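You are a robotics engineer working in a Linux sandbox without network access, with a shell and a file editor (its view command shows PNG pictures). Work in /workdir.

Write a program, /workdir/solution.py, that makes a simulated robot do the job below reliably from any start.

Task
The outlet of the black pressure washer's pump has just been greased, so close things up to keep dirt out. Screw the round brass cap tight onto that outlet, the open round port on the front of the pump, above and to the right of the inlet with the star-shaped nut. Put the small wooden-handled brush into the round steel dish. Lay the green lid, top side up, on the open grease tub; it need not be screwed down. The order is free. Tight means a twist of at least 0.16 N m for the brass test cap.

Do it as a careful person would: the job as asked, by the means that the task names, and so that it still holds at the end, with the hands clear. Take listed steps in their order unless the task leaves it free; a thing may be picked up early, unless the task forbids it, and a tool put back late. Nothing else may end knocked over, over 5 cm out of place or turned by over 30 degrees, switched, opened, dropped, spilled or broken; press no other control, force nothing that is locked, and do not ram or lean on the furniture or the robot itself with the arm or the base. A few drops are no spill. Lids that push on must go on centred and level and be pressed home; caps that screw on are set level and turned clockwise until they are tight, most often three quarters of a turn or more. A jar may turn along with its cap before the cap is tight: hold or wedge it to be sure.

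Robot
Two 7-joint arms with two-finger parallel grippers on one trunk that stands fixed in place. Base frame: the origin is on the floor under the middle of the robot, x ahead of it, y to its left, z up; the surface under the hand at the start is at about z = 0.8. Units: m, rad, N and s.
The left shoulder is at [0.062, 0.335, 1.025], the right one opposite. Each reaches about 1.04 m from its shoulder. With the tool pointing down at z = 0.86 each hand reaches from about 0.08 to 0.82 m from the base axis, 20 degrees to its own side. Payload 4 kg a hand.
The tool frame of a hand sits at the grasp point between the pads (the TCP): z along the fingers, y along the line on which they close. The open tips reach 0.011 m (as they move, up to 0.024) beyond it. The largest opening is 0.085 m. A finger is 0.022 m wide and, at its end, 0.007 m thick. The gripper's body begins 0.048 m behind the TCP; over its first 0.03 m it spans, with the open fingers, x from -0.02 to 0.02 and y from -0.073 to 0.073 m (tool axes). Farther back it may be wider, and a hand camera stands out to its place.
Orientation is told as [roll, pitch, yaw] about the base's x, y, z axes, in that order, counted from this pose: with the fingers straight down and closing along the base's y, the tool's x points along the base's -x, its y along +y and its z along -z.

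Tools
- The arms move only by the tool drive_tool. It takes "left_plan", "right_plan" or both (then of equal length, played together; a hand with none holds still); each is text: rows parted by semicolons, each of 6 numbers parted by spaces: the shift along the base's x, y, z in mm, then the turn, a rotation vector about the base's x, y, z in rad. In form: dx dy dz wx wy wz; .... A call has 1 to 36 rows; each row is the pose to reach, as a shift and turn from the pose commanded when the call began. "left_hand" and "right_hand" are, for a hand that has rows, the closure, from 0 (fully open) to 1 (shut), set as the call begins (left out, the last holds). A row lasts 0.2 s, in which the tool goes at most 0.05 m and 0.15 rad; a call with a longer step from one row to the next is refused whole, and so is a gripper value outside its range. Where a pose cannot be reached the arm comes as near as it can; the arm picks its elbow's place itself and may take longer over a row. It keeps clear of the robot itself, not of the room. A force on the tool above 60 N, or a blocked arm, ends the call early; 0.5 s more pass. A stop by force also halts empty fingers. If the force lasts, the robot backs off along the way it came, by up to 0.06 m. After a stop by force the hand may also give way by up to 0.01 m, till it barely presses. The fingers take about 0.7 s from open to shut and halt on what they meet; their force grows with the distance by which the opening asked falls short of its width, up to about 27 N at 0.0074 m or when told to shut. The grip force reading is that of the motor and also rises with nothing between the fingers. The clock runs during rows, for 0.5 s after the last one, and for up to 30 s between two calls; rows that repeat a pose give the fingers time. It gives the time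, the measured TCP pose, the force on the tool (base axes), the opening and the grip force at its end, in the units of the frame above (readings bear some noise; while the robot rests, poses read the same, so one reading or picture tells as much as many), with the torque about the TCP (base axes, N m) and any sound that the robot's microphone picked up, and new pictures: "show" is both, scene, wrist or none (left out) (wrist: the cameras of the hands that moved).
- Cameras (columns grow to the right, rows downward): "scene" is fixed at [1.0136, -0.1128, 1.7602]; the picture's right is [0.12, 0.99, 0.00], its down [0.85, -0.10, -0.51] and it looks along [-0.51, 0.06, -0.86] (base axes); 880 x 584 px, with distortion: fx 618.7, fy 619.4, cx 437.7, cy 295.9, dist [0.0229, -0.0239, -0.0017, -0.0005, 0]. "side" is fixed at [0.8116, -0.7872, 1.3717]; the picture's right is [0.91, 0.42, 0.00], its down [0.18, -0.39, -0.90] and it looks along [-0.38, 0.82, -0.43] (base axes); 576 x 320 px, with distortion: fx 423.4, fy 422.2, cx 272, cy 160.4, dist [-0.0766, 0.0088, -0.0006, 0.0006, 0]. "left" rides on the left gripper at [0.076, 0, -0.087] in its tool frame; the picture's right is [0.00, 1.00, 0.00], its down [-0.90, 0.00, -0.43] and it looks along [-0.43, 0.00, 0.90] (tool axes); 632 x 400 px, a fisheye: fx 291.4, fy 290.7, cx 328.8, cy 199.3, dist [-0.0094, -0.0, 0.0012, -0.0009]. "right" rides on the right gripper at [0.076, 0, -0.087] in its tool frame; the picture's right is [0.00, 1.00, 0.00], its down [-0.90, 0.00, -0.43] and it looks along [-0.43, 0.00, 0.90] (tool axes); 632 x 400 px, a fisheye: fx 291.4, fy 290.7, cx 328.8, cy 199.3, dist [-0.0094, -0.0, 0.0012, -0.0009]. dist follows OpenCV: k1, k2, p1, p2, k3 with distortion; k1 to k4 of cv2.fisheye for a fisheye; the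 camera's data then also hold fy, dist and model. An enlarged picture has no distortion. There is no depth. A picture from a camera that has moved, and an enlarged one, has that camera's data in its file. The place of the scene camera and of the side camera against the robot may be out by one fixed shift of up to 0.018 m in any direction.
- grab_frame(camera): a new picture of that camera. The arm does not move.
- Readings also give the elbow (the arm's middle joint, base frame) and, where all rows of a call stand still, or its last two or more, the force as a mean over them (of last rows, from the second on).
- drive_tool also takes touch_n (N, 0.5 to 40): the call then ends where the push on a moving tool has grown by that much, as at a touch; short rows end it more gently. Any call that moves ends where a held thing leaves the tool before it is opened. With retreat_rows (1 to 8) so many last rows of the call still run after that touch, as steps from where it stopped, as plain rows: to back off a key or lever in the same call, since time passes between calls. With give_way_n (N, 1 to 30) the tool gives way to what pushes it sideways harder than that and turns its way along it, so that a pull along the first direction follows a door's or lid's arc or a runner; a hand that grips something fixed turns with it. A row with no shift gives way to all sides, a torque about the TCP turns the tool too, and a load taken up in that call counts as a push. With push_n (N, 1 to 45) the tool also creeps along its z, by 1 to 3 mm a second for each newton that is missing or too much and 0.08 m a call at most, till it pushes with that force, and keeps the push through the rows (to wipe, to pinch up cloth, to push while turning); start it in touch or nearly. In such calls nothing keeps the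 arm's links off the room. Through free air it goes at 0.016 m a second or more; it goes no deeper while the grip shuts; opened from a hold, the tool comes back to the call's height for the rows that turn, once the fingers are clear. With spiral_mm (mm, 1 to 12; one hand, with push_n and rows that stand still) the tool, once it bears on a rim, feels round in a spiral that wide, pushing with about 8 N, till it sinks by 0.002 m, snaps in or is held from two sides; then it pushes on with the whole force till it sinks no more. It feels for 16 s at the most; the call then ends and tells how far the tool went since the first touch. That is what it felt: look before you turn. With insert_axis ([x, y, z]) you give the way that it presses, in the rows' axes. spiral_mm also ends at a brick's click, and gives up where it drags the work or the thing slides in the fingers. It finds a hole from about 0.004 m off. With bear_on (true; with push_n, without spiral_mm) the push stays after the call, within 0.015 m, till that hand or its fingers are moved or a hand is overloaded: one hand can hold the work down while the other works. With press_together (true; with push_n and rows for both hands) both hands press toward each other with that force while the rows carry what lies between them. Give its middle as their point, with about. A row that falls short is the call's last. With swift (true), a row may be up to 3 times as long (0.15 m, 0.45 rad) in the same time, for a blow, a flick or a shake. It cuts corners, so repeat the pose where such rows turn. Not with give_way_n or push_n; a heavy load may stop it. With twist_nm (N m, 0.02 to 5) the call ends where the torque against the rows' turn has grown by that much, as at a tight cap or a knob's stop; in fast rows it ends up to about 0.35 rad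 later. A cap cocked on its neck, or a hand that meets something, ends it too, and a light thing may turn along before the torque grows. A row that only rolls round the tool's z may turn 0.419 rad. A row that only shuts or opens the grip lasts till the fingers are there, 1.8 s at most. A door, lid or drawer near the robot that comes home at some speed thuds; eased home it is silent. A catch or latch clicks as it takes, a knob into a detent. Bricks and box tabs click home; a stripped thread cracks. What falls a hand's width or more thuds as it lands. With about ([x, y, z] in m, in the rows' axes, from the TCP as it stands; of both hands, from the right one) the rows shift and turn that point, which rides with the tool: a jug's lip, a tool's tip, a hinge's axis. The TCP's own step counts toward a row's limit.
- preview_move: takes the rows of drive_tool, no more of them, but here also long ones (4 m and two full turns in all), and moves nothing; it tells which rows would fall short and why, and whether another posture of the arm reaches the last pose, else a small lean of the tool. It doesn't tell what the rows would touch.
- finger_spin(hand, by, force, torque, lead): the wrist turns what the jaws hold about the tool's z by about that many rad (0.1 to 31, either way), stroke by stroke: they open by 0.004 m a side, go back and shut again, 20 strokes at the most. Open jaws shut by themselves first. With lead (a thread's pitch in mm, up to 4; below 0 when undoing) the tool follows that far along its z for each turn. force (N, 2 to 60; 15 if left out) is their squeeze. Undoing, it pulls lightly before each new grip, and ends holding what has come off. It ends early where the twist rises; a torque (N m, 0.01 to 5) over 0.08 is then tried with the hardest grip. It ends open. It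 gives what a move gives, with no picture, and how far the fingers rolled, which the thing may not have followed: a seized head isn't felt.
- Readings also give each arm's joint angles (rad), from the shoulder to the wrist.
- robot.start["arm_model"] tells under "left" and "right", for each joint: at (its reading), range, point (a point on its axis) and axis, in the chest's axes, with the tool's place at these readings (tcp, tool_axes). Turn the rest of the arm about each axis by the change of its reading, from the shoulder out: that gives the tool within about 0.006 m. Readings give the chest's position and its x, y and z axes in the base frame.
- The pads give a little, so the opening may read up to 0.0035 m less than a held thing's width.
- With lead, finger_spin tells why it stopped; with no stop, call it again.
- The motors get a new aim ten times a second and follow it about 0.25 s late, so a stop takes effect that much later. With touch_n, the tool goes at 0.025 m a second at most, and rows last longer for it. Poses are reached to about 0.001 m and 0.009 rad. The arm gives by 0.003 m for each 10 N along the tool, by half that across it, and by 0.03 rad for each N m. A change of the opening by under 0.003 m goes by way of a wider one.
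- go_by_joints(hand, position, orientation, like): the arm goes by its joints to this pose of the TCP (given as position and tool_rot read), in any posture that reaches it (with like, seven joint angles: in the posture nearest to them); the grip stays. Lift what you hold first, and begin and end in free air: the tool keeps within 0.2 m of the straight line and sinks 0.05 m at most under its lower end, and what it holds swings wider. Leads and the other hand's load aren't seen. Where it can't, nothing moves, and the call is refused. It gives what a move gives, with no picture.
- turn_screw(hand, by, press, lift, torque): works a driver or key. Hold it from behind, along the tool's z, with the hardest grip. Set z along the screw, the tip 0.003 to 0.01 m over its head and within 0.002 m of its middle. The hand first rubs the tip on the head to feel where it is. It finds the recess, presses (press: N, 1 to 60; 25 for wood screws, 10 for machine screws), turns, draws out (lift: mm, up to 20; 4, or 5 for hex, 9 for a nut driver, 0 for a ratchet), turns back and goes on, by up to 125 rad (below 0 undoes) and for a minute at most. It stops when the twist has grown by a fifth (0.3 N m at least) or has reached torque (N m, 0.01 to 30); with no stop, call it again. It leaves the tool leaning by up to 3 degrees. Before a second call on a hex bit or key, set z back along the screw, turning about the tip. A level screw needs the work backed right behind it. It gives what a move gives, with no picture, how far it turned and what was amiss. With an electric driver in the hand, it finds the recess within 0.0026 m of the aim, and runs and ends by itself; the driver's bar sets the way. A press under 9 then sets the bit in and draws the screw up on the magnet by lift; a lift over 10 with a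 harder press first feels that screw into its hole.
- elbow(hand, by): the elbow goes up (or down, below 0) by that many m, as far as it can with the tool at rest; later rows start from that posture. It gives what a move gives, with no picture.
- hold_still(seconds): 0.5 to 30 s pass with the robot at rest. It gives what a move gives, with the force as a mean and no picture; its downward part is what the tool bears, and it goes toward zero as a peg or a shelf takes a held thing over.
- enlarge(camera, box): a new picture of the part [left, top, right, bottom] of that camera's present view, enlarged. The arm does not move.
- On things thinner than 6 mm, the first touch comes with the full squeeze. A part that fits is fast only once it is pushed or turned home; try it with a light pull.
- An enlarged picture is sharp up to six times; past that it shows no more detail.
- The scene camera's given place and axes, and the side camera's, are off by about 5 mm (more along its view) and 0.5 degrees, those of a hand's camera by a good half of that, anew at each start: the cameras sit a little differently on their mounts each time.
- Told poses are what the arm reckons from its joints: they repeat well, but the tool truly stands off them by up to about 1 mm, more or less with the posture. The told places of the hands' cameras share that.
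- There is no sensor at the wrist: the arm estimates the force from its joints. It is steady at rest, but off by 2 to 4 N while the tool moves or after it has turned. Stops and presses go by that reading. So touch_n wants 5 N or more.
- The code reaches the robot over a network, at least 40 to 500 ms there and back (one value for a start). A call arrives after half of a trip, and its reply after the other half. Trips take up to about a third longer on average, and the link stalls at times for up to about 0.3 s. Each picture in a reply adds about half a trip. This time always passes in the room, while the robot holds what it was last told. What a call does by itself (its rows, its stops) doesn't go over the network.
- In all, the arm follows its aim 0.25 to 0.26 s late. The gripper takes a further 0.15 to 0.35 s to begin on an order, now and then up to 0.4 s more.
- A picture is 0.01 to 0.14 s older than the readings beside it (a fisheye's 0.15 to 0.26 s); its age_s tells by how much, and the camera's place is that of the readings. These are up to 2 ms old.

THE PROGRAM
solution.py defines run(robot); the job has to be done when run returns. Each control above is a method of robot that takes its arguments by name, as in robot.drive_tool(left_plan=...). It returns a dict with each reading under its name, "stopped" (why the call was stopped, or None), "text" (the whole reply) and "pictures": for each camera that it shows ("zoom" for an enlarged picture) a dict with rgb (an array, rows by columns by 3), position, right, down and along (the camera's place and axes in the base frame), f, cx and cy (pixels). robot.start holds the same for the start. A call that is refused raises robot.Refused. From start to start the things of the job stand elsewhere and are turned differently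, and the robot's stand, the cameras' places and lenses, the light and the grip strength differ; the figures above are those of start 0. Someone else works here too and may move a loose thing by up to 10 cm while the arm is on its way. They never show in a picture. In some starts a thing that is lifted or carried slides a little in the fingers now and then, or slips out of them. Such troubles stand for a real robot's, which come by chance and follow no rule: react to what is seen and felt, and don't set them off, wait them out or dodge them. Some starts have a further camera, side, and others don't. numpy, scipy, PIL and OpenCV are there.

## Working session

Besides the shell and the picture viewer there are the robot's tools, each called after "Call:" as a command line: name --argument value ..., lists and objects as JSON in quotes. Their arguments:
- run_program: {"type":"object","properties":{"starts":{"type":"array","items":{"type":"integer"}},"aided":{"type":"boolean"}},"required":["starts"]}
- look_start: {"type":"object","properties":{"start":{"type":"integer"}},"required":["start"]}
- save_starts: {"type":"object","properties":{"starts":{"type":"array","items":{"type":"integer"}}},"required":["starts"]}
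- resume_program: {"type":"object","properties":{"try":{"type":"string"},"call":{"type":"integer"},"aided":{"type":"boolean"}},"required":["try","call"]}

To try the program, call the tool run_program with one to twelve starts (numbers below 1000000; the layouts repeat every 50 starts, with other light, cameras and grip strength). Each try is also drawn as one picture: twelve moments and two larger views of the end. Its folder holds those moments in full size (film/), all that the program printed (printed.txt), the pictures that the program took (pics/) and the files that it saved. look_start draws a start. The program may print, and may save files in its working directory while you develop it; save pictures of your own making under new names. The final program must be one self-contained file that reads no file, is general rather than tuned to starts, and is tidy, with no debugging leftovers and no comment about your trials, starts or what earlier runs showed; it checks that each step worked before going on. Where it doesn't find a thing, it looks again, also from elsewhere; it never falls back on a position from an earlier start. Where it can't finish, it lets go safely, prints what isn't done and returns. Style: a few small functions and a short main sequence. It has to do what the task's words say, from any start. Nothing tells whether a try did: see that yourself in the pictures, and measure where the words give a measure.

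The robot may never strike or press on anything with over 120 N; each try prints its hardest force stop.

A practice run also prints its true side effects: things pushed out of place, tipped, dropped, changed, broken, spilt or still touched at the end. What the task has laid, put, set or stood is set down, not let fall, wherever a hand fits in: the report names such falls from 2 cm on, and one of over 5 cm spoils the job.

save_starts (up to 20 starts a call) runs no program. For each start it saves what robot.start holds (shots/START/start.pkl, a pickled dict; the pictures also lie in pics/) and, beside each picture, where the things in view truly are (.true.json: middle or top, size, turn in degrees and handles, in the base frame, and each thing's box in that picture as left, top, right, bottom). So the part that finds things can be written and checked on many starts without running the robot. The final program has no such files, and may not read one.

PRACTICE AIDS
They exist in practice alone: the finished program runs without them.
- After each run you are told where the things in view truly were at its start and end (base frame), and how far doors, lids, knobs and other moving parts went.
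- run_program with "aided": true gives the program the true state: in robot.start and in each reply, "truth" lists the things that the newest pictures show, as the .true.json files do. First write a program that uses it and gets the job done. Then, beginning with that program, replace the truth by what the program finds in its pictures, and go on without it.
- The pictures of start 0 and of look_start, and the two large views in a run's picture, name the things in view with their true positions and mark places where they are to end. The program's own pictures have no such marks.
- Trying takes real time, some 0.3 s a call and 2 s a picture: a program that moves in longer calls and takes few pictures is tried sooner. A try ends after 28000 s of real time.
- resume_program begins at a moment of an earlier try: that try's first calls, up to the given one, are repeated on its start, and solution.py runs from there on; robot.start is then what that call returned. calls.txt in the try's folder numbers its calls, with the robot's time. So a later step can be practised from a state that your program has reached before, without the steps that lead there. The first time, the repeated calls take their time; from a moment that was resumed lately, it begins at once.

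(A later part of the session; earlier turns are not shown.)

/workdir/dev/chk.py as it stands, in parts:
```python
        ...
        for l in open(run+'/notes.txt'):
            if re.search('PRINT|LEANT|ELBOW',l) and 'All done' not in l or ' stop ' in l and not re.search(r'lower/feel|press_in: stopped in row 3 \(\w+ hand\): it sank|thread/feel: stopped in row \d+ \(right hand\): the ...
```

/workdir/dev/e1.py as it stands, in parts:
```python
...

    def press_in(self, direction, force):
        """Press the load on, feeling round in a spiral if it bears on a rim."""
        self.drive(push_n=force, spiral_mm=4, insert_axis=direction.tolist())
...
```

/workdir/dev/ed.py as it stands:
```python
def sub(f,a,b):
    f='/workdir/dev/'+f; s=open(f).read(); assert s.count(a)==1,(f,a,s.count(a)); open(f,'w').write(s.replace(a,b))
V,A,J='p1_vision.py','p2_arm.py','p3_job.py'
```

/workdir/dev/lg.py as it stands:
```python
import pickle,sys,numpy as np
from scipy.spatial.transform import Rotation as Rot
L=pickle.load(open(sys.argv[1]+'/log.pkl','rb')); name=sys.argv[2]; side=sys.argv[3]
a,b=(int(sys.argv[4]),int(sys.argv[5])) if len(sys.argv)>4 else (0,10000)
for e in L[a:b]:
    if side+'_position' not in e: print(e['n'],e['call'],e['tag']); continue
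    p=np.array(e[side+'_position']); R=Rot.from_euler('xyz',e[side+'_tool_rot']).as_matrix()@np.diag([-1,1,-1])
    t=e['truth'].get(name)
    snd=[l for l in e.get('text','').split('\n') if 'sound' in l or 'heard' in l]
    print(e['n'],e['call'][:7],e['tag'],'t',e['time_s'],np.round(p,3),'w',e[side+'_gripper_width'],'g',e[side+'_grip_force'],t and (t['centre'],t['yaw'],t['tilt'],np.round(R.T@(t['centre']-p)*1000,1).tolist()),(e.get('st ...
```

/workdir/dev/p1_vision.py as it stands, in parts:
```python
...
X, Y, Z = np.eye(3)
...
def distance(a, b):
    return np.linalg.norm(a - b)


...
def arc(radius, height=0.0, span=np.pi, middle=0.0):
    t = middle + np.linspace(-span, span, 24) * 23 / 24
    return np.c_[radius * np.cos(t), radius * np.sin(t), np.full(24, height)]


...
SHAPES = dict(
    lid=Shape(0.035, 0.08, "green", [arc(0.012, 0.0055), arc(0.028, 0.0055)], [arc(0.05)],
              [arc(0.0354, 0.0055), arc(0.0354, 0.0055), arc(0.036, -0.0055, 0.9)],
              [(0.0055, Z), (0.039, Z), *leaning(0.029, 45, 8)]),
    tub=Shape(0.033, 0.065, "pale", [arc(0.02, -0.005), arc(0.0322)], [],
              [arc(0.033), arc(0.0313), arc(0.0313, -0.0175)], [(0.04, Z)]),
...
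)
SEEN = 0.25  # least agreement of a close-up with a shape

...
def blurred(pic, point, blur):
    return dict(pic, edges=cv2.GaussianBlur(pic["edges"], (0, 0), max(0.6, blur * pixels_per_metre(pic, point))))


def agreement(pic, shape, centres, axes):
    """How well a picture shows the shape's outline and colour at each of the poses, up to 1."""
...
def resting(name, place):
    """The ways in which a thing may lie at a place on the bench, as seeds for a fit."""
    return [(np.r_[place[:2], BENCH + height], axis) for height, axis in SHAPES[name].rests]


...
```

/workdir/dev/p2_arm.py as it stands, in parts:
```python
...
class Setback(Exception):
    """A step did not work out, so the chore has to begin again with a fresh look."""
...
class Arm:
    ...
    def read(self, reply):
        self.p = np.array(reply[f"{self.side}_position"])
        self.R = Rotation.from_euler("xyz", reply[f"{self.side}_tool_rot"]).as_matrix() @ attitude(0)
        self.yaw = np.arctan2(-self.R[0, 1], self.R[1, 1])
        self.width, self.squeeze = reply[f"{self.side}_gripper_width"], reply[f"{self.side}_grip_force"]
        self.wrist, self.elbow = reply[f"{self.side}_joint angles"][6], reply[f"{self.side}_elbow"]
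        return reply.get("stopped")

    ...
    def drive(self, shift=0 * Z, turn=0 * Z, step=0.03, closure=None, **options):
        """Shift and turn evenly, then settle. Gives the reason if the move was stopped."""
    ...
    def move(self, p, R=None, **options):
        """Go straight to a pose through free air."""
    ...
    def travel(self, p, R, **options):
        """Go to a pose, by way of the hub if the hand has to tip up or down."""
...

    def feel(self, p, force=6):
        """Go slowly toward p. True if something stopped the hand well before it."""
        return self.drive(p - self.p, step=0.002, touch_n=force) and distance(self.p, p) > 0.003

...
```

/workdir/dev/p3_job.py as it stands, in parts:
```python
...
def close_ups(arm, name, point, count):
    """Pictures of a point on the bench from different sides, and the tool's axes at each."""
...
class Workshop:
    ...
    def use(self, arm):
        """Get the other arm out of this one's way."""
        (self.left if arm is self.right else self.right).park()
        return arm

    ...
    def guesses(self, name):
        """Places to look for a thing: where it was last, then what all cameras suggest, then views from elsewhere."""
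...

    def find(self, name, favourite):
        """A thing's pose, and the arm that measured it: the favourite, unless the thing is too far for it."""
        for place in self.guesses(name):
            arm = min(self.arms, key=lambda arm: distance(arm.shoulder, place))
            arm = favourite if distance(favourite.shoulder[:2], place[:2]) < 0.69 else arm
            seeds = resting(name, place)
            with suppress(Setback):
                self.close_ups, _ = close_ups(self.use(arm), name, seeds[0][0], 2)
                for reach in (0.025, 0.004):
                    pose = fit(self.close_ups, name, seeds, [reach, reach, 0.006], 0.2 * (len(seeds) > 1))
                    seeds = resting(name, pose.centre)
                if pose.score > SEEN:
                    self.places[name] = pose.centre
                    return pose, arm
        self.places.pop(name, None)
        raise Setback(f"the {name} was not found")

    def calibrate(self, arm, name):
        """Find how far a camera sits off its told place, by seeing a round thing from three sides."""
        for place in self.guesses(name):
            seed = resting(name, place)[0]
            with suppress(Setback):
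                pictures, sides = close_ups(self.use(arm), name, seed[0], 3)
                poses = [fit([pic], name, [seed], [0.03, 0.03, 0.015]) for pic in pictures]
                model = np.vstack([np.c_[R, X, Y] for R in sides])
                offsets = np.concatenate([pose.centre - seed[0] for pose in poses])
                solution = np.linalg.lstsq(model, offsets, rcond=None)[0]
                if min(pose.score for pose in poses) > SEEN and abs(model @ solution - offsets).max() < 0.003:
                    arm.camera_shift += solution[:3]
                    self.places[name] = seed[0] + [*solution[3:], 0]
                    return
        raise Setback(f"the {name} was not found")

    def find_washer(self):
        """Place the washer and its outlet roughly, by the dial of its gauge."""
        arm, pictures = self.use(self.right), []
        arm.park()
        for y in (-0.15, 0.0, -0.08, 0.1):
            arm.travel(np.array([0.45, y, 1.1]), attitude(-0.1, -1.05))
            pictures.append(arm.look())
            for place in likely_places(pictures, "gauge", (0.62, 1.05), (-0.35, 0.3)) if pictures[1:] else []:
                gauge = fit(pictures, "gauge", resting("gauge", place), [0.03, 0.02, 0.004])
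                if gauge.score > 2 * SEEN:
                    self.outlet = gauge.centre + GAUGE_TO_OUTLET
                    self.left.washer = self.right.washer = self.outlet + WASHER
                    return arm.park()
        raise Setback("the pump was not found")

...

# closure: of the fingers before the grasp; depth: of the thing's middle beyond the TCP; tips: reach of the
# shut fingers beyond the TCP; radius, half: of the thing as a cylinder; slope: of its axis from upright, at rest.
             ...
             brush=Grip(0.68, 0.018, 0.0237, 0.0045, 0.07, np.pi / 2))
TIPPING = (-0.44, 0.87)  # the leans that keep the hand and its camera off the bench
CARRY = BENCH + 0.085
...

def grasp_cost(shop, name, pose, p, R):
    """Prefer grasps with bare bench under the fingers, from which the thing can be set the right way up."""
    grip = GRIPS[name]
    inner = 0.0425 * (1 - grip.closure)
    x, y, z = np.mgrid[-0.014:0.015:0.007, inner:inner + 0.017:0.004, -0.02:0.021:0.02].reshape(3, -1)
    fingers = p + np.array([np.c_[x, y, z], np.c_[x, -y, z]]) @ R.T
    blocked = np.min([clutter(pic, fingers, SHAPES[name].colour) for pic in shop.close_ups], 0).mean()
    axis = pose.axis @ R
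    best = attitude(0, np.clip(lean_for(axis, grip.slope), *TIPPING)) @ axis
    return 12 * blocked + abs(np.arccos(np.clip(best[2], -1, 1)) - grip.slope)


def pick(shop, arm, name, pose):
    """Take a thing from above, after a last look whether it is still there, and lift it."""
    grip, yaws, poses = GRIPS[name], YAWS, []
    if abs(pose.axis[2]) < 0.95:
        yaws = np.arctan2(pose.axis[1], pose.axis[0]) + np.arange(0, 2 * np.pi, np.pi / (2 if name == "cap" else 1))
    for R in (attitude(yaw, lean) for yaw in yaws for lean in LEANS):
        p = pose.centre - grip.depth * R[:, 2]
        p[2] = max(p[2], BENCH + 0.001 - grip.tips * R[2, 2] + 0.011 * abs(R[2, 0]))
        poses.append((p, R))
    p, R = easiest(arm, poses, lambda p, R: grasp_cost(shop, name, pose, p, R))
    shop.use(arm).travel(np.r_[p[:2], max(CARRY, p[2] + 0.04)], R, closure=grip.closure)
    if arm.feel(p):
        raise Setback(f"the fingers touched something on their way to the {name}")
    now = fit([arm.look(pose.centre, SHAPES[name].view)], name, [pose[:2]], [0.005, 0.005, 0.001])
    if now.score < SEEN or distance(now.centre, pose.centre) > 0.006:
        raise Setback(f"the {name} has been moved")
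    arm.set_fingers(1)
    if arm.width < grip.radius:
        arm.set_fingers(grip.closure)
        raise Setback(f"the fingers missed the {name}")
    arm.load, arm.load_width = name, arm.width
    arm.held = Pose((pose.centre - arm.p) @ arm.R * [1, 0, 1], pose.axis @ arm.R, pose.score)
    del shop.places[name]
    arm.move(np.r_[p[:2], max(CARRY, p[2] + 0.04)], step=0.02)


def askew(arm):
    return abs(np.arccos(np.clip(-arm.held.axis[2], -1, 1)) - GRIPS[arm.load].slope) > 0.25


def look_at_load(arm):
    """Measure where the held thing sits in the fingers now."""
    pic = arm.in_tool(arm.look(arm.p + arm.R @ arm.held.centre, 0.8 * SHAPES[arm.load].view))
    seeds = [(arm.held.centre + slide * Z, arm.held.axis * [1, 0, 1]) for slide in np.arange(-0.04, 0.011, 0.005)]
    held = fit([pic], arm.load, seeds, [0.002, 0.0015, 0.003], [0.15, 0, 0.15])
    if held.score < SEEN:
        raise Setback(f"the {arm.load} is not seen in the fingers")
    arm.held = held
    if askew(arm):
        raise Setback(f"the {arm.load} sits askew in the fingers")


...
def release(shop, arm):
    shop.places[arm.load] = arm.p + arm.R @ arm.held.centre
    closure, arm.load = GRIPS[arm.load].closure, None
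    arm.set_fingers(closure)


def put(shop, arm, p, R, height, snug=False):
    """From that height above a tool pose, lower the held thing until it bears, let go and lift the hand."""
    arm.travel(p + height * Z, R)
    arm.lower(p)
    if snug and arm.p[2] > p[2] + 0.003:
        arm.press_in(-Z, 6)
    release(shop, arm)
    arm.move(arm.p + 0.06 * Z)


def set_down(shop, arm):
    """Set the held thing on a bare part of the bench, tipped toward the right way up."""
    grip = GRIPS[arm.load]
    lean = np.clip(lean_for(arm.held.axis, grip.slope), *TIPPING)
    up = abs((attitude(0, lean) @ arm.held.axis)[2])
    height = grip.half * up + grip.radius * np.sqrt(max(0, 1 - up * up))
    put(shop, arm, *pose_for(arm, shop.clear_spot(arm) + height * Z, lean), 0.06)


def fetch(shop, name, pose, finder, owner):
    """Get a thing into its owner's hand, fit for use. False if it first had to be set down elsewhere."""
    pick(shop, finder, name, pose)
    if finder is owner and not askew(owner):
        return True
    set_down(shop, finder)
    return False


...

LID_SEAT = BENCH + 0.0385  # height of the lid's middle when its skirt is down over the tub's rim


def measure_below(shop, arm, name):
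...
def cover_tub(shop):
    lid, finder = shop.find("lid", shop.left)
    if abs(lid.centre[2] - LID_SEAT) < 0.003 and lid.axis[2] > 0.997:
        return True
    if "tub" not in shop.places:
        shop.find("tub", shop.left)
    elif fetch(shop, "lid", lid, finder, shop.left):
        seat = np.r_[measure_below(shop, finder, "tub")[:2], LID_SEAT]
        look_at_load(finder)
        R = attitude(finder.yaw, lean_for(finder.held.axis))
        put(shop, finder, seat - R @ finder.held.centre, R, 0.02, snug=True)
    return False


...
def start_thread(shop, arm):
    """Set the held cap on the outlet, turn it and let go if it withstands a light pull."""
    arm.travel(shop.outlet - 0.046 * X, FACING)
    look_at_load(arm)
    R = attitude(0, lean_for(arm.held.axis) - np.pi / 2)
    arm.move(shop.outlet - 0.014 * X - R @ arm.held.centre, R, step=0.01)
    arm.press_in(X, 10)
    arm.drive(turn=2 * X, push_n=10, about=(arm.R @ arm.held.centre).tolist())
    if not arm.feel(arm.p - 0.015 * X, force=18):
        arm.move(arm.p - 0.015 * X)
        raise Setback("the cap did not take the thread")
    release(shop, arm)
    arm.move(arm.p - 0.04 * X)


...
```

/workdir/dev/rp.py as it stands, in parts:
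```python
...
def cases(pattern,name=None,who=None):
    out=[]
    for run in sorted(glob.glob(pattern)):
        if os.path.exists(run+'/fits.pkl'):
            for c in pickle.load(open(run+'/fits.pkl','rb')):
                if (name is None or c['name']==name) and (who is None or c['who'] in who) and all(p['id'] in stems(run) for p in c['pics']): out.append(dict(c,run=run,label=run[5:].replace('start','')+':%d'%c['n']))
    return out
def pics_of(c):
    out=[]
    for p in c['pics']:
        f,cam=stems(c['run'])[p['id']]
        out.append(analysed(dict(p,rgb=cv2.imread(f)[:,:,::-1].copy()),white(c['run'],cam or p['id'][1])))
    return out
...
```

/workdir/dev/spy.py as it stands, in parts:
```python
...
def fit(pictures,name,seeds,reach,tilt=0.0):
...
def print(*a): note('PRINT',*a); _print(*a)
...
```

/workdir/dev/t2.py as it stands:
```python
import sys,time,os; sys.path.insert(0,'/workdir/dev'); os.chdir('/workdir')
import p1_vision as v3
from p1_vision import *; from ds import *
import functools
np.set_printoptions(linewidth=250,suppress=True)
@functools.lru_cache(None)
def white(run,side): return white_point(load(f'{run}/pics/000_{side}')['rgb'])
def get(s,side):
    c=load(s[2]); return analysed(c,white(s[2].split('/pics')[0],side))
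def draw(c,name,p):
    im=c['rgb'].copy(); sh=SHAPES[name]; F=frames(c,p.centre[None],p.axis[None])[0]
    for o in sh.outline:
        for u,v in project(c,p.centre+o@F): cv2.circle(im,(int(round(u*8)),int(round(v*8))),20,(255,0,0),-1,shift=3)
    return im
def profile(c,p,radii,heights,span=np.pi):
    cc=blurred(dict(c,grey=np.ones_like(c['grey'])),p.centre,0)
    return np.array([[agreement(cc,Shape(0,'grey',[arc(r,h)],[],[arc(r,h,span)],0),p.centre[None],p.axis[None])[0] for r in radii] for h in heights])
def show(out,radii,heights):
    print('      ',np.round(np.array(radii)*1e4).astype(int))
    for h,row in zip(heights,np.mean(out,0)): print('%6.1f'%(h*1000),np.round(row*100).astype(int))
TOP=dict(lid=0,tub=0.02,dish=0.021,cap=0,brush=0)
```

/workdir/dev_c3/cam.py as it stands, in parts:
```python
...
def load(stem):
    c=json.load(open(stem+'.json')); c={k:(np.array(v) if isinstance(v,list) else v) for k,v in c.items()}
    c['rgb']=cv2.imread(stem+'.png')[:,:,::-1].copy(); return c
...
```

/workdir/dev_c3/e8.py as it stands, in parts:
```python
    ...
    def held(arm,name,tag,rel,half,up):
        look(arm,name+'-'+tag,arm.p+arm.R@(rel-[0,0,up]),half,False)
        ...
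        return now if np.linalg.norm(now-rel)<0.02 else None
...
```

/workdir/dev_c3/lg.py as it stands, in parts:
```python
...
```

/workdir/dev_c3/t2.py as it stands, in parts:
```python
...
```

```bash
cd /workdir; grep -v "look_at_outlet cap 0.0" runs/021_start32/notes.txt | uniq -w 22 | cut -c1-150 | head -60
```

```text
  8 fit find_washer gauge 0.84 [0.8546, -0.0532, 1.0309] tilt 90.0 | err [3.6, -5.2, -1.1] true tilt None
 16 fit calibrate dish 0.82 [0.5765, -0.4031, 0.8415] tilt 0.0 | err [3.5, 0.9, 1.5] true tilt 0
 24 fit calibrate lid 0.87 [0.6635, 0.0147, 0.8029] tilt 0.0 | err [-0.5, -0.3, -2.1] true tilt 0
 28 fit find lid 0.85 [0.665, 0.0145, 0.8047] tilt 1.4 | err [1.0, -0.5, -0.3] true tilt 0
 31 fit pick lid 0.78 [0.6643, 0.0147, 0.8047] tilt 1.5 | err [0.3, -0.3, -0.3] true tilt 0
 36 fit measure_below tub 0.77 [0.4731, -0.005, 0.8405] tilt 0.0 | err [0.1, -1.0, 0.5] true tilt 0
 37 fit look_at_load lid 0.73 [0.4979, 0.0641, 0.8727] tilt 0.4 | err [0.9, 0.1, -0.3] true tilt 0
 39 stop cover_tub/put/lower/feel: stopped in row 10 (left hand): the force on the tool changed by as much as was asked; the commanded pose now l
 40 stop cover_tub/put/lower/feel: stopped in row 4 (left hand): the force on the tool changed by as much as was asked; the commanded pose now li
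 49 fit find lid 0.79 [0.4739, -0.0052, 0.8434] tilt 11.2 | err [0.9, -1.2, 0.4] true tilt 11
 52 fit pick lid 0.87 [0.4741, -0.0051, 0.8437] tilt 11.2 | err [1.1, -1.1, 0.7] true tilt 11
 55 stop cover_tub/fetch/pick/move: stopped in row 4 (left hand): the held thing left the tool; the commanded pose is now the measured one
 55 PRINT Trying again: the lid slipped out of the fingers
 66 fit find lid 0.74 [0.4364, -0.0149, 0.8292] tilt 45.6 | err [0.4, -0.9, 0.2] true tilt 45
 69 fit pick lid 0.86 [0.4366, -0.0152, 0.8295] tilt 45.7 | err [0.6, -1.2, 0.5] true tilt 45
 77 ELBOW cover_tub/fetch/set_down/put/travel/lift_elbow
 78 stop cover_tub/fetch/set_down/put/lower/feel: stopped in row 30 (left hand): the force on the tool changed by as much as was asked; the commanded 
 79 stop cover_tub/fetch/set_down/put/lower/feel: stopped in row 4 (left hand): the force on the tool changed by as much as was asked; the commanded p
 86 fit find lid 0.86 [0.6136, -0.076, 0.8056] tilt 0.1 | err [0.6, -1.0, 0.6] true tilt 0
 89 fit pick lid 0.82 [0.6136, -0.0763, 0.806] tilt 0.2 | err [0.6, -1.3, 1.0] true tilt 0
 94 fit measure_below tub 0.78 [0.4747, -0.0052, 0.8407] tilt 0.0 | err [0.7, -1.2, 0.7] true tilt 0
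 95 fit look_at_load lid 0.73 [0.521, 0.0403, 0.8718] tilt 0.6 | err [1.0, -0.7, -0.2] true tilt 0
 97 stop cover_tub/put/lower/feel: stopped in row 14 (left hand): the force on the tool changed by as much as was asked; the commanded pose now l
104 fit find lid 0.82 [0.4749, -0.0055, 0.8389] tilt 0.3 | err [0.9, -0.5, -0.1] true tilt 0
110 fit find brush 0.89 [0.6348, -0.2554, 0.805] tilt 88.8 | err [2.0, 0.0, 1.4] true tilt 23
113 fit pick brush 0.00 [0.6249, -0.2454, 0.8045] tilt 88.7 | err [-53.9, 94.0, 0.9] true tilt 113
113 PRINT Trying again: the brush has been moved
120 fit find brush 0.39 [0.6848, -0.3054, 0.8084] tilt 83.6 | err [5.5, 34.0, 6.7] true tilt 113
120 fit find brush 0.54 [0.6845, -0.3134, 0.8063] tilt 91.2 | err [6.2, 26.0, 1.9] true tilt 113
123 fit pick brush 0.71 [0.6839, -0.3234, 0.8072] tilt 91.2 | err [5.6, 16.0, 2.8] true tilt 113
123 PRINT Trying again: the brush has been moved
130 fit find brush 0.85 [0.6815, -0.3396, 0.8021] tilt 89.1 | err [3.0, -0.2, -1.6] true tilt 113
132 stop stow_brush/fetch/pick/feel: stopped in row 31 (right hand): the force on the tool changed by as much as was asked; the commanded pose now 
132 PRINT Trying again: the fingers touched something on their way to the brush
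139 fit find brush 0.84 [0.6818, -0.3385, 0.8022] tilt 91.4 | err [3.7, 0.8, -2.3] true tilt 113
142 fit pick brush 0.80 [0.6813, -0.3382, 0.8042] tilt 91.4 | err [3.1, 1.1, -0.3] true tilt 113
150 stop stow_brush/fetch/set_down/put/lower/feel: stopped in row 34 (right hand): the force on the tool changed by as much as was asked; the commande
157 fit find brush 0.88 [0.5284, 0.154, 0.8058] tilt 91.0 | err [1.9, 1.0, 1.4] true tilt 113
160 fit pick brush 0.82 [0.5302, 0.1543, 0.8045] tilt 91.0 | err [3.7, 1.2, 0.1] true tilt 113
168 stop stow_brush/fetch/set_down/put/lower/feel: stopped in row 30 (right hand): the force on the tool changed by as much as was asked; the commande
175 fit find brush 0.88 [0.5386, 0.1553, 0.806] tilt 90.8 | err [2.3, 1.2, 1.7] true tilt 113
178 fit pick brush 0.76 [0.5377, 0.1555, 0.8041] tilt 90.8 | err [1.4, 1.4, -0.1] true tilt 113
183 fit measure_below dish 0.75 [0.5756, -0.4041, 0.8407] tilt 0.0 | err [2.6, -0.1, 0.7] true tilt 0
185 stop stow_brush/put/lower/feel: stopped in row 23 (right hand): the force on the tool changed by as much as was asked; the commanded pose now 
192 fit find brush 0.88 [0.5694, -0.4314, 0.8379] tilt 101.9 | err [2.6, 0.2, 0.7] true tilt 113
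192 fit stow_brush dish 0.70 [0.5752, -0.404, 0.8408] tilt 0.0 | err [2.2, 0.0, 0.8] true tilt 0
195 fit look_at_outlet outlet 0.76 [0.8022, -0.1038, 0.9696] tilt 90.0 | err [2.2, -2.3, 4.6] true tilt None
201 fit find cap 0.66 [0.522, -0.1196, 0.8103] tilt 2.4 | err [2.0, 0.4, 1.3] true tilt 0
204 fit pick cap 0.69 [0.5223, -0.1195, 0.8107] tilt 2.4 | err [2.3, 0.5, 1.7] true tilt 0
210 fit look_at_load cap 0.67 [0.7758, -0.1033, 0.971] tilt 88.7 | err [2.8, -2.3, 5.0] true tilt 89
214 stop cap_outlet/start_thread/feel: stopped in row 7 (right hand): the force on the tool changed by as much as was asked; the commanded pose now l
219 fit look_at_outlet cap 0.65 [0.8037, -0.1041, 0.9694] tilt 90.0 | err [3.7, -2.1, 4.4] true tilt 90
223 stop cap_outlet/tighten: the twist at the wrist rose to the torque asked for
226 fit look_at_outlet cap 0.62 [0.8067, -0.1042, 0.9696] tilt 90.0 | err [3.7, -2.2, 4.6] true tilt 90
234 fit find lid 0.82 [0.4748, -0.0051, 0.8386] tilt 0.1 | err [0.8, -0.1, -0.4] true tilt 0
240 fit find brush 0.88 [0.5693, -0.4314, 0.8381] tilt 102.1 | err [2.5, 0.1, 0.8] true tilt 113
240 fit stow_brush dish 0.71 [0.5749, -0.404, 0.8407] tilt 0.0 | err [1.9, -0.0, 0.7] true tilt 0
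243 fit look_at_outlet cap 0.64 [0.8069, -0.1037, 0.97] tilt 90.0 | err [3.9, -1.7, 5.0] true tilt 90
248 PRINT All done.
```

```bash
cd /workdir; python - <<'E'
import pickle,sys,glob,numpy as np
from scipy.spatial.transform import Rotation as Rot
np.set_printoptions(precision=1,suppress=True,linewidth=200)
rel=[]
for run in sorted(glob.glob('runs/02*')):
    L=pickle.load(open(run+'/log.pkl','rb')); F=pickle.load(open(run+'/fits.pkl','rb'))
    for i,f in enumerate(F):
        if f['who']=='look_at_load' and f['name']=='lid' and F[i-1]['name']=='tub':
            tub=F[i-1]['pose'][0]; held=f['pose'][0]
            te=(tub-F[i-1]['truth'])*1000; le=(f['P']+f['R']@held-f['truth'])*1000
            r=((te-le)*[1,1,0])@f['R']; rel.append(r); out=[]
            for e in L[f['n']+1:f['n']+6]:
                if 'left_position' not in e or 'release' in e['tag'] or e['tag'].endswith('put/move'): continue
                p=np.array(e['left_position']); R=Rot.from_euler('xyz',e['left_tool_rot']).as_matrix()@np.diag([-1,1,-1])
                t=e['truth'].get('lid'); u=e['truth'].get('tub')
                out.append('%s z%.1f %s'%(e['tag'].split('/')[-1],((p+R@held)[2]-.8385)*1000,t and u and '(true %s t%s)'%((np.subtract(t['centre'],u['centre'])-[0,0,.019])@R*1000,t['tilt'])))
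            print(run[5:],'rel',r[:2],'held',held*1000,*out)
print(np.mean(rel,0),np.std(rel,0))
for run in sorted(glob.glob('runs/02*')):
    F=pickle.load(open(run+'/fits.pkl','rb'))
    print(run[5:],[(f['pose'][0]*1000,np.round(f['pose'][1][0],2)) for f in F if f['who']=='look_at_load' and f['name']=='cap'])
E
python dev/lg.py runs/021_start14 lid left 28 32 | cut -c1-200;  python dev/lg.py runs/021_start16 lid left 28 32 | cut -c1-200; python dev/lg.py runs/021_start32 brush right 130 143 | cut -c1-200
```

```text
020_start1 rel [-1.1 -0.3] held [-1.   0.2 13. ] move z20.6 (true [  0.1  -0.1 -20. ] t1) feel z7.3 (true [-1.3 -0.4 -7. ] t1) feel z6.2 (true [-0.8  0.5 -6. ] t2) press_in z0.2 (true [-0.  0. -0.] t0)
020_start33 rel [ 1.1 -0.1] held [-0.2 -1.2 13.1] move z20.1 (true [  0.5   1.  -20. ] t1) feel z-0.3 (true [-0.3 -1.  -0. ] t1)
020_start7 rel [1.3 0.2] held [-0.5 -0.2 15.5] move z19.7 (true [  1.3   0.7 -19. ] t0) feel z7.0 (true [ 1.  -0.3 -7. ] t0) feel z6.9 (true [ 1.  -0.3 -7. ] t0) press_in z0.3 (true [-0.  0. -0.] t0)
020_start8 rel [1.  0.3] held [-0.5  0.4 14. ] move z19.2 (true [  1.4   0.4 -20. ] t0) feel z6.0 (true [ 1.4  0.4 -6. ] t0) feel z5.1 (true [ 1.4  0.4 -6. ] t1) press_in z-0.6 (true [ 0. -0. -0.] t0)
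021_start10 rel [ 0.8 -0.2] held [-0.3 -0.4 13.4] move z19.5 (true [  1.4  -0.  -20. ] t0) feel z-0.2 (true [-0.  0. -0.] t0)
021_start11 rel [ 0.3 -0.4] held [ 0.3 -0.2 12.6] move z20.9 (true [  1.1  -0.5 -21. ] t1) feel z0.3 (true [ 0.9 -0.5  0. ] t1)
021_start13 rel [ 1.  -0.5] held [-3.4  0.1  7.9] move z19.5 (true [  1.    0.3 -24. ] t1) feel z-4.5 (true [-0.  0. -0.] t0)
021_start14 rel [1.1 0.4] held [-0.3 -0.8 12.9] move z20.5 (true [  1.5  -0.6 -21. ] t1) feel z7.1 (true [ 0.4 -0.9 -7. ] t1) feel z6.8 (true [ 0.4 -0.9 -7. ] t1) press_in z-0.4 (true [ 0.  0. -0.] t0)
021_start16 rel [ 1.3 -0.1] held [-0.4  0.9  8.6] move z20.0 (true [ -0.1   0.  -20. ] t0) feel z-0.3 (true [-0.  0. -0.] t0)
021_start2 rel [1.2 0.4] held [-0.3  0.7 13.2] move z19.4 (true [  1.1   0.9 -20. ] t0) feel z5.5 (true [ 1. -0. -6.] t2) feel z5.1 (true [ 2. -0. -5.] t3) press_in z-0.7 (true [ 0.  0. -0.] t0)
021_start31 rel [ 0.6 -0.7] held [ 0.2  0.8 15.5] move z20.0 (true [  0.6  -0.9 -21. ] t1) feel z6.2 (true [ 0.4 -0.9 -7. ] t1) feel z5.7 (true [ 0.6 -1.9 -6. ] t0) press_in z-1.1 (true [ 0.  0. -0.] t0)
021_start32 rel [1.3 0.2] held [-1.7 -0.9 12.4] move z19.4 (true [  1.5   0.4 -19. ] t1) feel z6.9 (true [ 0.9 -0.5 -7. ] t1) feel z6.7 (true [ 0.9 -0.5 -7. ] t0) press_in z6.1 (true [ 2.8  3.  -6. ] t1)
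021_start32 rel [ 0.6 -0.1] held [-0.8 -1.2 13.1] move z20.2 (true [  0.9   0.7 -20. ] t1) feel z0.2 (true [ 0.  0. -0.] t1)
021_start35 rel [1.  0.2] held [-0.5  0.4 11.9] move z19.8 (true [  1.3  -0.1 -20. ] t0) feel z0.1 (true [-0.  0. -0.] t0)
021_start4 rel [ 1.1 -0.3] held [-0.2  0.8 13.4] move z20.0 (true [  1.1  -0.2 -20. ] t1) feel z6.4 (true [ 0.7 -1.2 -7. ] t0) feel z6.4 (true [ 0.7 -1.2 -7. ] t0) press_in z-0.5 (true [ 0.  0. -0.] t0)
021_start5 rel [0.7 0. ] held [-2.   0.9 12.1] move z20.5 (true [  1.1  -0.  -20. ] t0) feel z6.1 (true [ 1. -1. -6.] t1) feel z-0.5 (true [ 0. -0. -0.] t0)
021_start9 rel [0.6 0. ] held [ 0.2 -1.1 12.3] move z19.5 (true [  1.   0. -19.] t0) feel z6.8 (true [ 1. -0. -6.] t0) feel z6.4 (true [ 1.  0. -6.] t2) press_in z-0.0 (true [ 0.  0. -0.] t1)
[ 0.8 -0.1  0. ] [0.5 0.3 0. ]
020_start1 [(array([ 0.6, -0.8, 17.3]), np.float64(-0.02))]
020_start33 [(array([-0.7, -0. , 18.4]), np.float64(-0.02))]
020_start7 [(array([-0.2, -1.3, 17.6]), np.float64(-0.03))]
020_start8 [(array([ 1.2, -0. , 16.5]), np.float64(-0.02))]
021_start10 [(array([-1.3,  1. , 16.7]), np.float64(-0.02))]
021_start11 [(array([-1.2,  0.2, 16.9]), np.float64(-0.02))]
021_start13 [(array([ 0.2,  0. , 20.8]), np.float64(-0.0))]
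021_start14 [(array([-0.5,  0.1, 17.2]), np.float64(-0.02))]
021_start16 [(array([-0.1, -0. , 18. ]), np.float64(-0.02))]
021_start2 [(array([ 0.7, -0.7, 15.9]), np.float64(-0.02))]
021_start31 [(array([ 0.4,  0. , 15.8]), np.float64(-0.02))]
021_start32 [(array([-1.5,  0.4, 19.1]), np.float64(-0.02))]
021_start35 [(array([-0.2,  0.5, 16.5]), np.float64(-0.03))]
021_start4 [(array([-0.,  0., 19.]), np.float64(0.03))]
021_start5 [(array([ 0.6, -0.3, 17.9]), np.float64(-0.03))]
021_start9 [(array([-1.9,  1.1, 18.2]), np.float64(-0.02))]
28 enlarge cover_tub/find/close_ups/look
29 drive_t cover_tub/fetch/pick/travel/skirt/move t 85.1 [0.436 0.343 0.885] w 0.0852 g 0.1 ([0.435, 0.344, 0.805], -145.0, 0, [-1.2, 0.8, 79.7]) 
30 drive_t cover_tub/fetch/pick/feel t 87.1 [0.436 0.343 0.877] w 0.0852 g 0.0 ([0.435, 0.344, 0.805], -145.0, 0, [-1.1, 0.9, 71.9]) stopped in row 6 (left hand): the force on the tool changed 
31 drive_t clear_hands t 88.6 [0.436 0.343 0.927] w 0.0852 g 0.1 ([0.435, 0.344, 0.805], -145.0, 0, [-1.2, 0.1, 122.3]) 
28 enlarge cover_tub/find/close_ups/look
29 drive_t cover_tub/fetch/pick/travel/skirt/move t 87.5 [0.337 0.23  0.886] w 0.0853 g 0.1 ([0.338, 0.231, 0.805], -114.0, 0, [-1.4, 0.1, 80.7]) 
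30 drive_t cover_tub/fetch/pick/feel t 93.5 [0.336 0.231 0.836] w 0.0853 g 0.1 ([0.338, 0.231, 0.805], -114.0, 0, [-1.7, -0.6, 31.4]) stopped in row 27 (left hand): the force on the tool changed
31 drive_t clear_hands t 94.9 [0.336 0.231 0.886] w 0.0853 g 0.0 ([0.338, 0.231, 0.805], -114.0, 0, [-1.8, -0.4, 81.0]) 
130 enlarge stow_brush/find/close_ups/look
131 drive_t stow_brush/fetch/pick/travel/skirt/move t 330.8 [ 0.68  -0.348  0.885] w 0.0271 g 0.0 ([0.682, -0.319, 0.804], 80.0, 113, [-13.8, -3.5, 84.7]) 
132 drive_t stow_brush/fetch/pick/feel t 337.6 [ 0.681 -0.347  0.83 ] w 0.0271 g 0.1 ([0.682, -0.319, 0.804], 80.0, 113, [12.3, -3.9, 36.1]) stopped in row 31 (right hand): the force on the tool chang
133 drive_t clear_hands t 339.0 [ 0.677 -0.371  0.874] w 0.0271 g 0.0 ([0.682, -0.319, 0.804], 80.0, 113, [12.4, -4.0, 86.6]) 
134 drive_t clear_hands/park/travel/skirt/move t 342.6 [ 0.42 -0.44  1.15] w 0.0271 g 0.1 ([0.682, -0.319, 0.804], 80.0, 113, [-39.5, 286.6, 345.5]) 
135 go_by_j clear_hands/park t 343.8 [ 0.42 -0.44  1.15] w 0.0271 g 0.0 ([0.682, -0.319, 0.804], 80.0, 113, [-39.8, 286.5, 345.4]) 
136 drive_t stow_brush/find/close_ups/travel/skirt/move t 347.4 [ 0.682 -0.34   0.9  ] w 0.0848 g 0.1 ([0.682, -0.319, 0.804], 80.0, 113, [14.6, 14.3, 96.1]) 
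137 enlarge stow_brush/find/close_ups/look
138 drive_t stow_brush/find/close_ups/travel/skirt/move t 351.3 [ 0.649 -0.372  0.888] w 0.0848 g 0.1 ([0.682, -0.319, 0.804], 80.0, 113, [13.2, -14.0, 102.5]) 
139 enlarge stow_brush/find/close_ups/look
140 drive_t stow_brush/fetch/pick/travel/skirt/move t 358.1 [ 0.68  -0.348  0.884] w 0.0268 g 0.0 ([0.682, -0.319, 0.804], 80.0, 113, [-13.8, -3.3, 83.9]) 
141 drive_t stow_brush/fetch/pick/feel t 364.9 [ 0.68  -0.346  0.829] w 0.0268 g 0.0 ([0.682, -0.319, 0.804], 80.0, 113, [11.6, -3.2, 34.4]) 
142 enlarge stow_brush/fetch/pick/look
```

```bash
cd /workdir; cat > dev/t24.py <<'E'
from rp import *
from scipy.spatial.transform import Rotation as Rot
A=[];B=[];P=[];TB=[]
for run in sorted(glob.glob('runs/02*')):
    L=pickle.load(open(run+'/log.pkl','rb')); F=cases(run)
    def Rof(n):
        e=[e for e in L[:n+1] if 'left_tool_rot' in e][-1]; return Rot.from_euler('xyz',e['left_tool_rot']).as_matrix()@np.diag([-1,1,-1])
    for i,f in enumerate(F):
        if f['who']=='pick' and f['name']=='lid' and f['pose'][2]>.6 and f['pose'][1][2]>.99:
            A.append((f['pose'][0]-F[i-1]['pose'][0])@Rof(f['n'])*1000); P.append((f,F[i-1]['pose']))
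        if f['who']=='measure_below' and f['name']=='tub' and F[i+2]['name']=='lid' and f['pose'][2]>.6:
            g=F[i+2]; d=(f['pose'][0]-f['truth'])-(g['pose'][0]-g['truth']); B.append(d@Rof(f['n'])*1000); TB.append(f)
print('pick-find',np.mean(A,0).round(2),np.std(A,0).round(2),len(A)); print('tub-lid on it',np.mean(B,0).round(2),np.std(B,0).round(2),len(B))
Q=[(blurred(pics_of(f)[0],p[0],.0002),p[0]) for f,p in P]
rs=np.arange(.0342,.0372,.0003)
for nm,mid,span in(('near',0,.9),('far',np.pi,.9),('side',np.pi/2,.4),('side',-np.pi/2,.4)):
    print(nm,(rs*1e4).round())
    for h in(.0055,.004,-.0055):
        sh=SHAPES['lid']
        print('  %5.1f'%(h*1000),[round(100*np.mean([agreement(p,sh._replace(outline=[arc(r,h,span,mid)]),c[None],Z[None])[0] for p,c in Q])) for r in rs])
E
python dev/t24.py; python - <<'E'
import pickle
L=pickle.load(open('/workdir/runs/021_start32/log.pkl','rb'))
print(L[41]['text'])
E
```

```text
pick-find [ 0.16 -0.07 -0.27] [0.37 0.39 0.3 ] 19
tub-lid on it [ 0.4  -0.   -0.69] [0.42 0.34 0.31] 16
near [342. 345. 348. 351. 354. 357. 360. 363. 366. 369.]
    5.5 [37, 50, 66, 76, 82, 79, 68, 53, 37, 25]
    4.0 [66, 76, 81, 79, 68, 53, 37, 22, 13, 7]
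   -5.5 [5, 9, 17, 30, 42, 50, 53, 50, 44, 38]
far [342. 345. 348. 351. 354. 357. 360. 363. 366. 369.]
    5.5 [45, 56, 66, 73, 77, 77, 72, 64, 53, 41]
    4.0 [12, 13, 15, 20, 28, 37, 48, 58, 67, 72]
   -5.5 [1, 1, 1, 1, 1, 1, 1, 1, 1, 1]
side [342. 345. 348. 351. 354. 357. 360. 363. 366. 369.]
    5.5 [23, 34, 49, 63, 72, 73, 68, 54, 33, 13]
    4.0 [10, 16, 23, 34, 46, 60, 70, 73, 68, 53]
   -5.5 [6, 8, 9, 11, 13, 15, 17, 19, 22, 26]
side [342. 345. 348. 351. 354. 357. 360. 363. 366. 369.]
    5.5 [26, 42, 56, 66, 69, 68, 59, 43, 24, 9]
    4.0 [9, 19, 31, 43, 53, 62, 67, 67, 58, 43]
   -5.5 [1, 4, 7, 10, 14, 17, 20, 22, 24, 26]
time_s: 125.6
left_position: [0.4733, -0.0052, 0.857]
left_tool_rot: [-0.004, 0.007, 1.068]
left_wrist_force: [-1.3, 2.1, 5.8]
left_mean force: [-0.49, 0.84, 5.97]
left_moment: [-0.14, -0.26, -0.03]
left_gripper_width: 0.0712
left_grip_force: 43.9
left_joint angles: [0.569, 0.716, -0.182, 1.468, 0.138, 0.965, 1.29]
left_elbow: [0.295, 0.1861, 1.343]
right_position: [0.4198, -0.4402, 1.1503]
right_tool_rot: [0.003, 0.004, -1.0]
right_wrist_force: [2.0, -4.0, 3.1]
right_mean force: [2.26, -4.72, 3.35]
right_moment: [0.53, 0.27, -0.16]
right_gripper_width: 0.0852
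right_grip_force: 0.1
right_joint angles: [-0.379, 0.154, -0.091, 1.36, 0.01, 1.63, 2.431]
right_elbow: [0.117, -0.3579, 1.4409]
left joints allow a turn about the tool's z of: [2.443, -5.236]
the left tool went since the first touch: [0.0012, 0.0007, -0.0003]
chest position: [-0.0001, 0.0001, 1.0249]
chest axes: [[1.0, 0.0, 0.0001], [0.0, 1.0, 0.0], [-0.0001, 0.0, 1.0]]
```

```bash
cd /workdir/dev; cat > e2.py <<'E'
from ed import *
def between(f,start,end,new):
    f='/workdir/dev/'+f; a=open(f).read(); i=a.index(start); j=a.index(end,i); open(f,'w').write(a[:i]+new+a[j:])
sub(V,"SEEN = 0.25  # least agreement of a close-up with a shape","GLIMPSED, SEEN = 0.1, 0.3  # least agreement of a close-up with a shape that it shows in part, and in full")
sub(A,'''        self.wrist, self.elbow =''','''        self.force = reply[f"{self.side}_wrist_force"]
        self.wrist, self.elbow =''')
between(A,"    def feel(","    def press_in",'''    def feel(self, p, slack):
        """Go slowly toward p till something is touched, as is expected within slack of p. Gives the way left."""
        for force in (6, 10):  # a light touch elsewhere may be noise
            if not self.drive(p - self.p, step=0.002, touch_n=force) or distance(self.p, p) < slack:
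                break
        return distance(self.p, p)

''')
between(J,"    def find(self","    def calibrate",'''    def measure(self, arm, name, place):
        """The pose of a thing near a place, or None. If it lies off to the side, the camera follows it."""
        tilt = 0.2 * (len(SHAPES[name].rests) > 1)
        for _ in range(3):
            self.close_ups, _ = close_ups(self.use(arm), name, resting(name, place)[0][0], 2)
            rough = fit(self.close_ups, name, resting(name, place), [0.025, 0.025, 0.006], tilt)
            if rough.score < GLIMPSED:
                break
            if distance(rough.centre[:2], place[:2]) < 0.02:
                pose = fit(self.close_ups, name, resting(name, rough.centre), [0.004, 0.004, 0.006], tilt)
                return pose if pose.score > SEEN else None
            place = rough.centre
        return None

    def find(self, name, favourite):
        """A thing's pose, and the arm that measured it: the favourite, unless the thing is too far for it."""
        for place in self.guesses(name):
            arm = min(self.arms, key=lambda arm: distance(arm.shoulder, place))
            arm = favourite if distance(favourite.shoulder[:2], place[:2]) < 0.69 else arm
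            with suppress(Setback):
                if pose := self.measure(arm, name, place):
                    self.places[name] = pose.centre
                    return pose, arm
        self.places.pop(name, None)
        raise Setback(f"the {name} was not found")

''')
sub(J,"if gauge.score > 2 * SEEN:","if gauge.score > 0.5:")
between(J,"# closure: of the fingers","TIPPING =",'''# closure: of the fingers before the grasp; depth: of the thing's middle beyond the TCP; low: least height of the
# TCP over the bench; radius, half: of the thing as a cylinder; slope: of its axis from upright, at rest.
Grip = namedtuple("Grip", "closure depth low radius half slope")
GRIPS = dict(lid=Grip(0.0, 0.0125, 0.017, 0.036, 0.0055, 0.0),
             cap=Grip(0.42, 0.017, 0.025, 0.015, 0.0095, 0.0),
             brush=Grip(0.68, 0.017, 0.021, 0.0045, 0.07, np.pi / 2))
''')
sub(J,'''def grasp_cost(shop''','''def askew(name, axis):
    """Whether a thing whose axis lies so in the tool's frame is held too crookedly to be put in its place."""
    return abs(np.arccos(np.clip(-axis[2], -1, 1)) - GRIPS[name].slope) > 0.25


def grasp_cost(shop''')
sub(J,"return 12 * blocked + abs(","return 12 * blocked + askew(name, axis) + abs(")
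between(J,"def askew(arm)","def look_at_load","")
sub(J,"    if askew(arm):","    if askew(arm.load, held.axis):")
sub(J,"not askew(owner)","not askew(name, owner.held.axis)")
sub(J,"BENCH + 0.001 - grip.tips * R[2, 2]","BENCH - grip.low * R[2, 2]")
sub(J,"    if arm.feel(p):","    if arm.feel(p, 0.007) > 0.007:")
between(J,"def put(","def set_down",'''def put(shop, arm, p, R, height, snug=False):
    """From that height above a tool pose, lower the held thing until it bears, let go and lift the hand."""
    arm.travel(p + height * Z, R)
    borne = arm.feel(p - 0.02 * Z, 0.023) > 0.002
    if snug and arm.p[2] > p[2] + 0.003:
        arm.press_in(-Z, 6)
        borne = arm.p[2] < p[2] + 0.003
    if borne:
        release(shop, arm)
    arm.move(arm.p + 0.06 * Z)
    if not borne:
        raise Setback(f"the {arm.load} did not come to rest in its place")


''')
sub(J,'''is down over the tub's rim
''','''is down over the tub's rim
PARALLAX = 0.001 * X  # between the tub, which the camera sees from above, and the held lid, which it sees aslant
''')
sub(J,"seat - R @ finder.held.centre, R, 0.02,","seat - R @ (finder.held.centre + PARALLAX), R, 0.02,")
sub(J,'''    if not arm.feel(arm.p - 0.015 * X, force=18):
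''','''    arm.drive(-0.012 * X, step=0.002)
    if arm.force[0] < 7:
''')
sub('chk.py',"lower/feel|","put/feel|")
E
python e2.py && ./mk.sh spy.py; grep -n "pose if\|if pose" p3_job.py
```

```text
77:                return pose if pose.score > SEEN else None
87:                if pose := self.measure(arm, name, place):
267:    if pose.score < SEEN:
```

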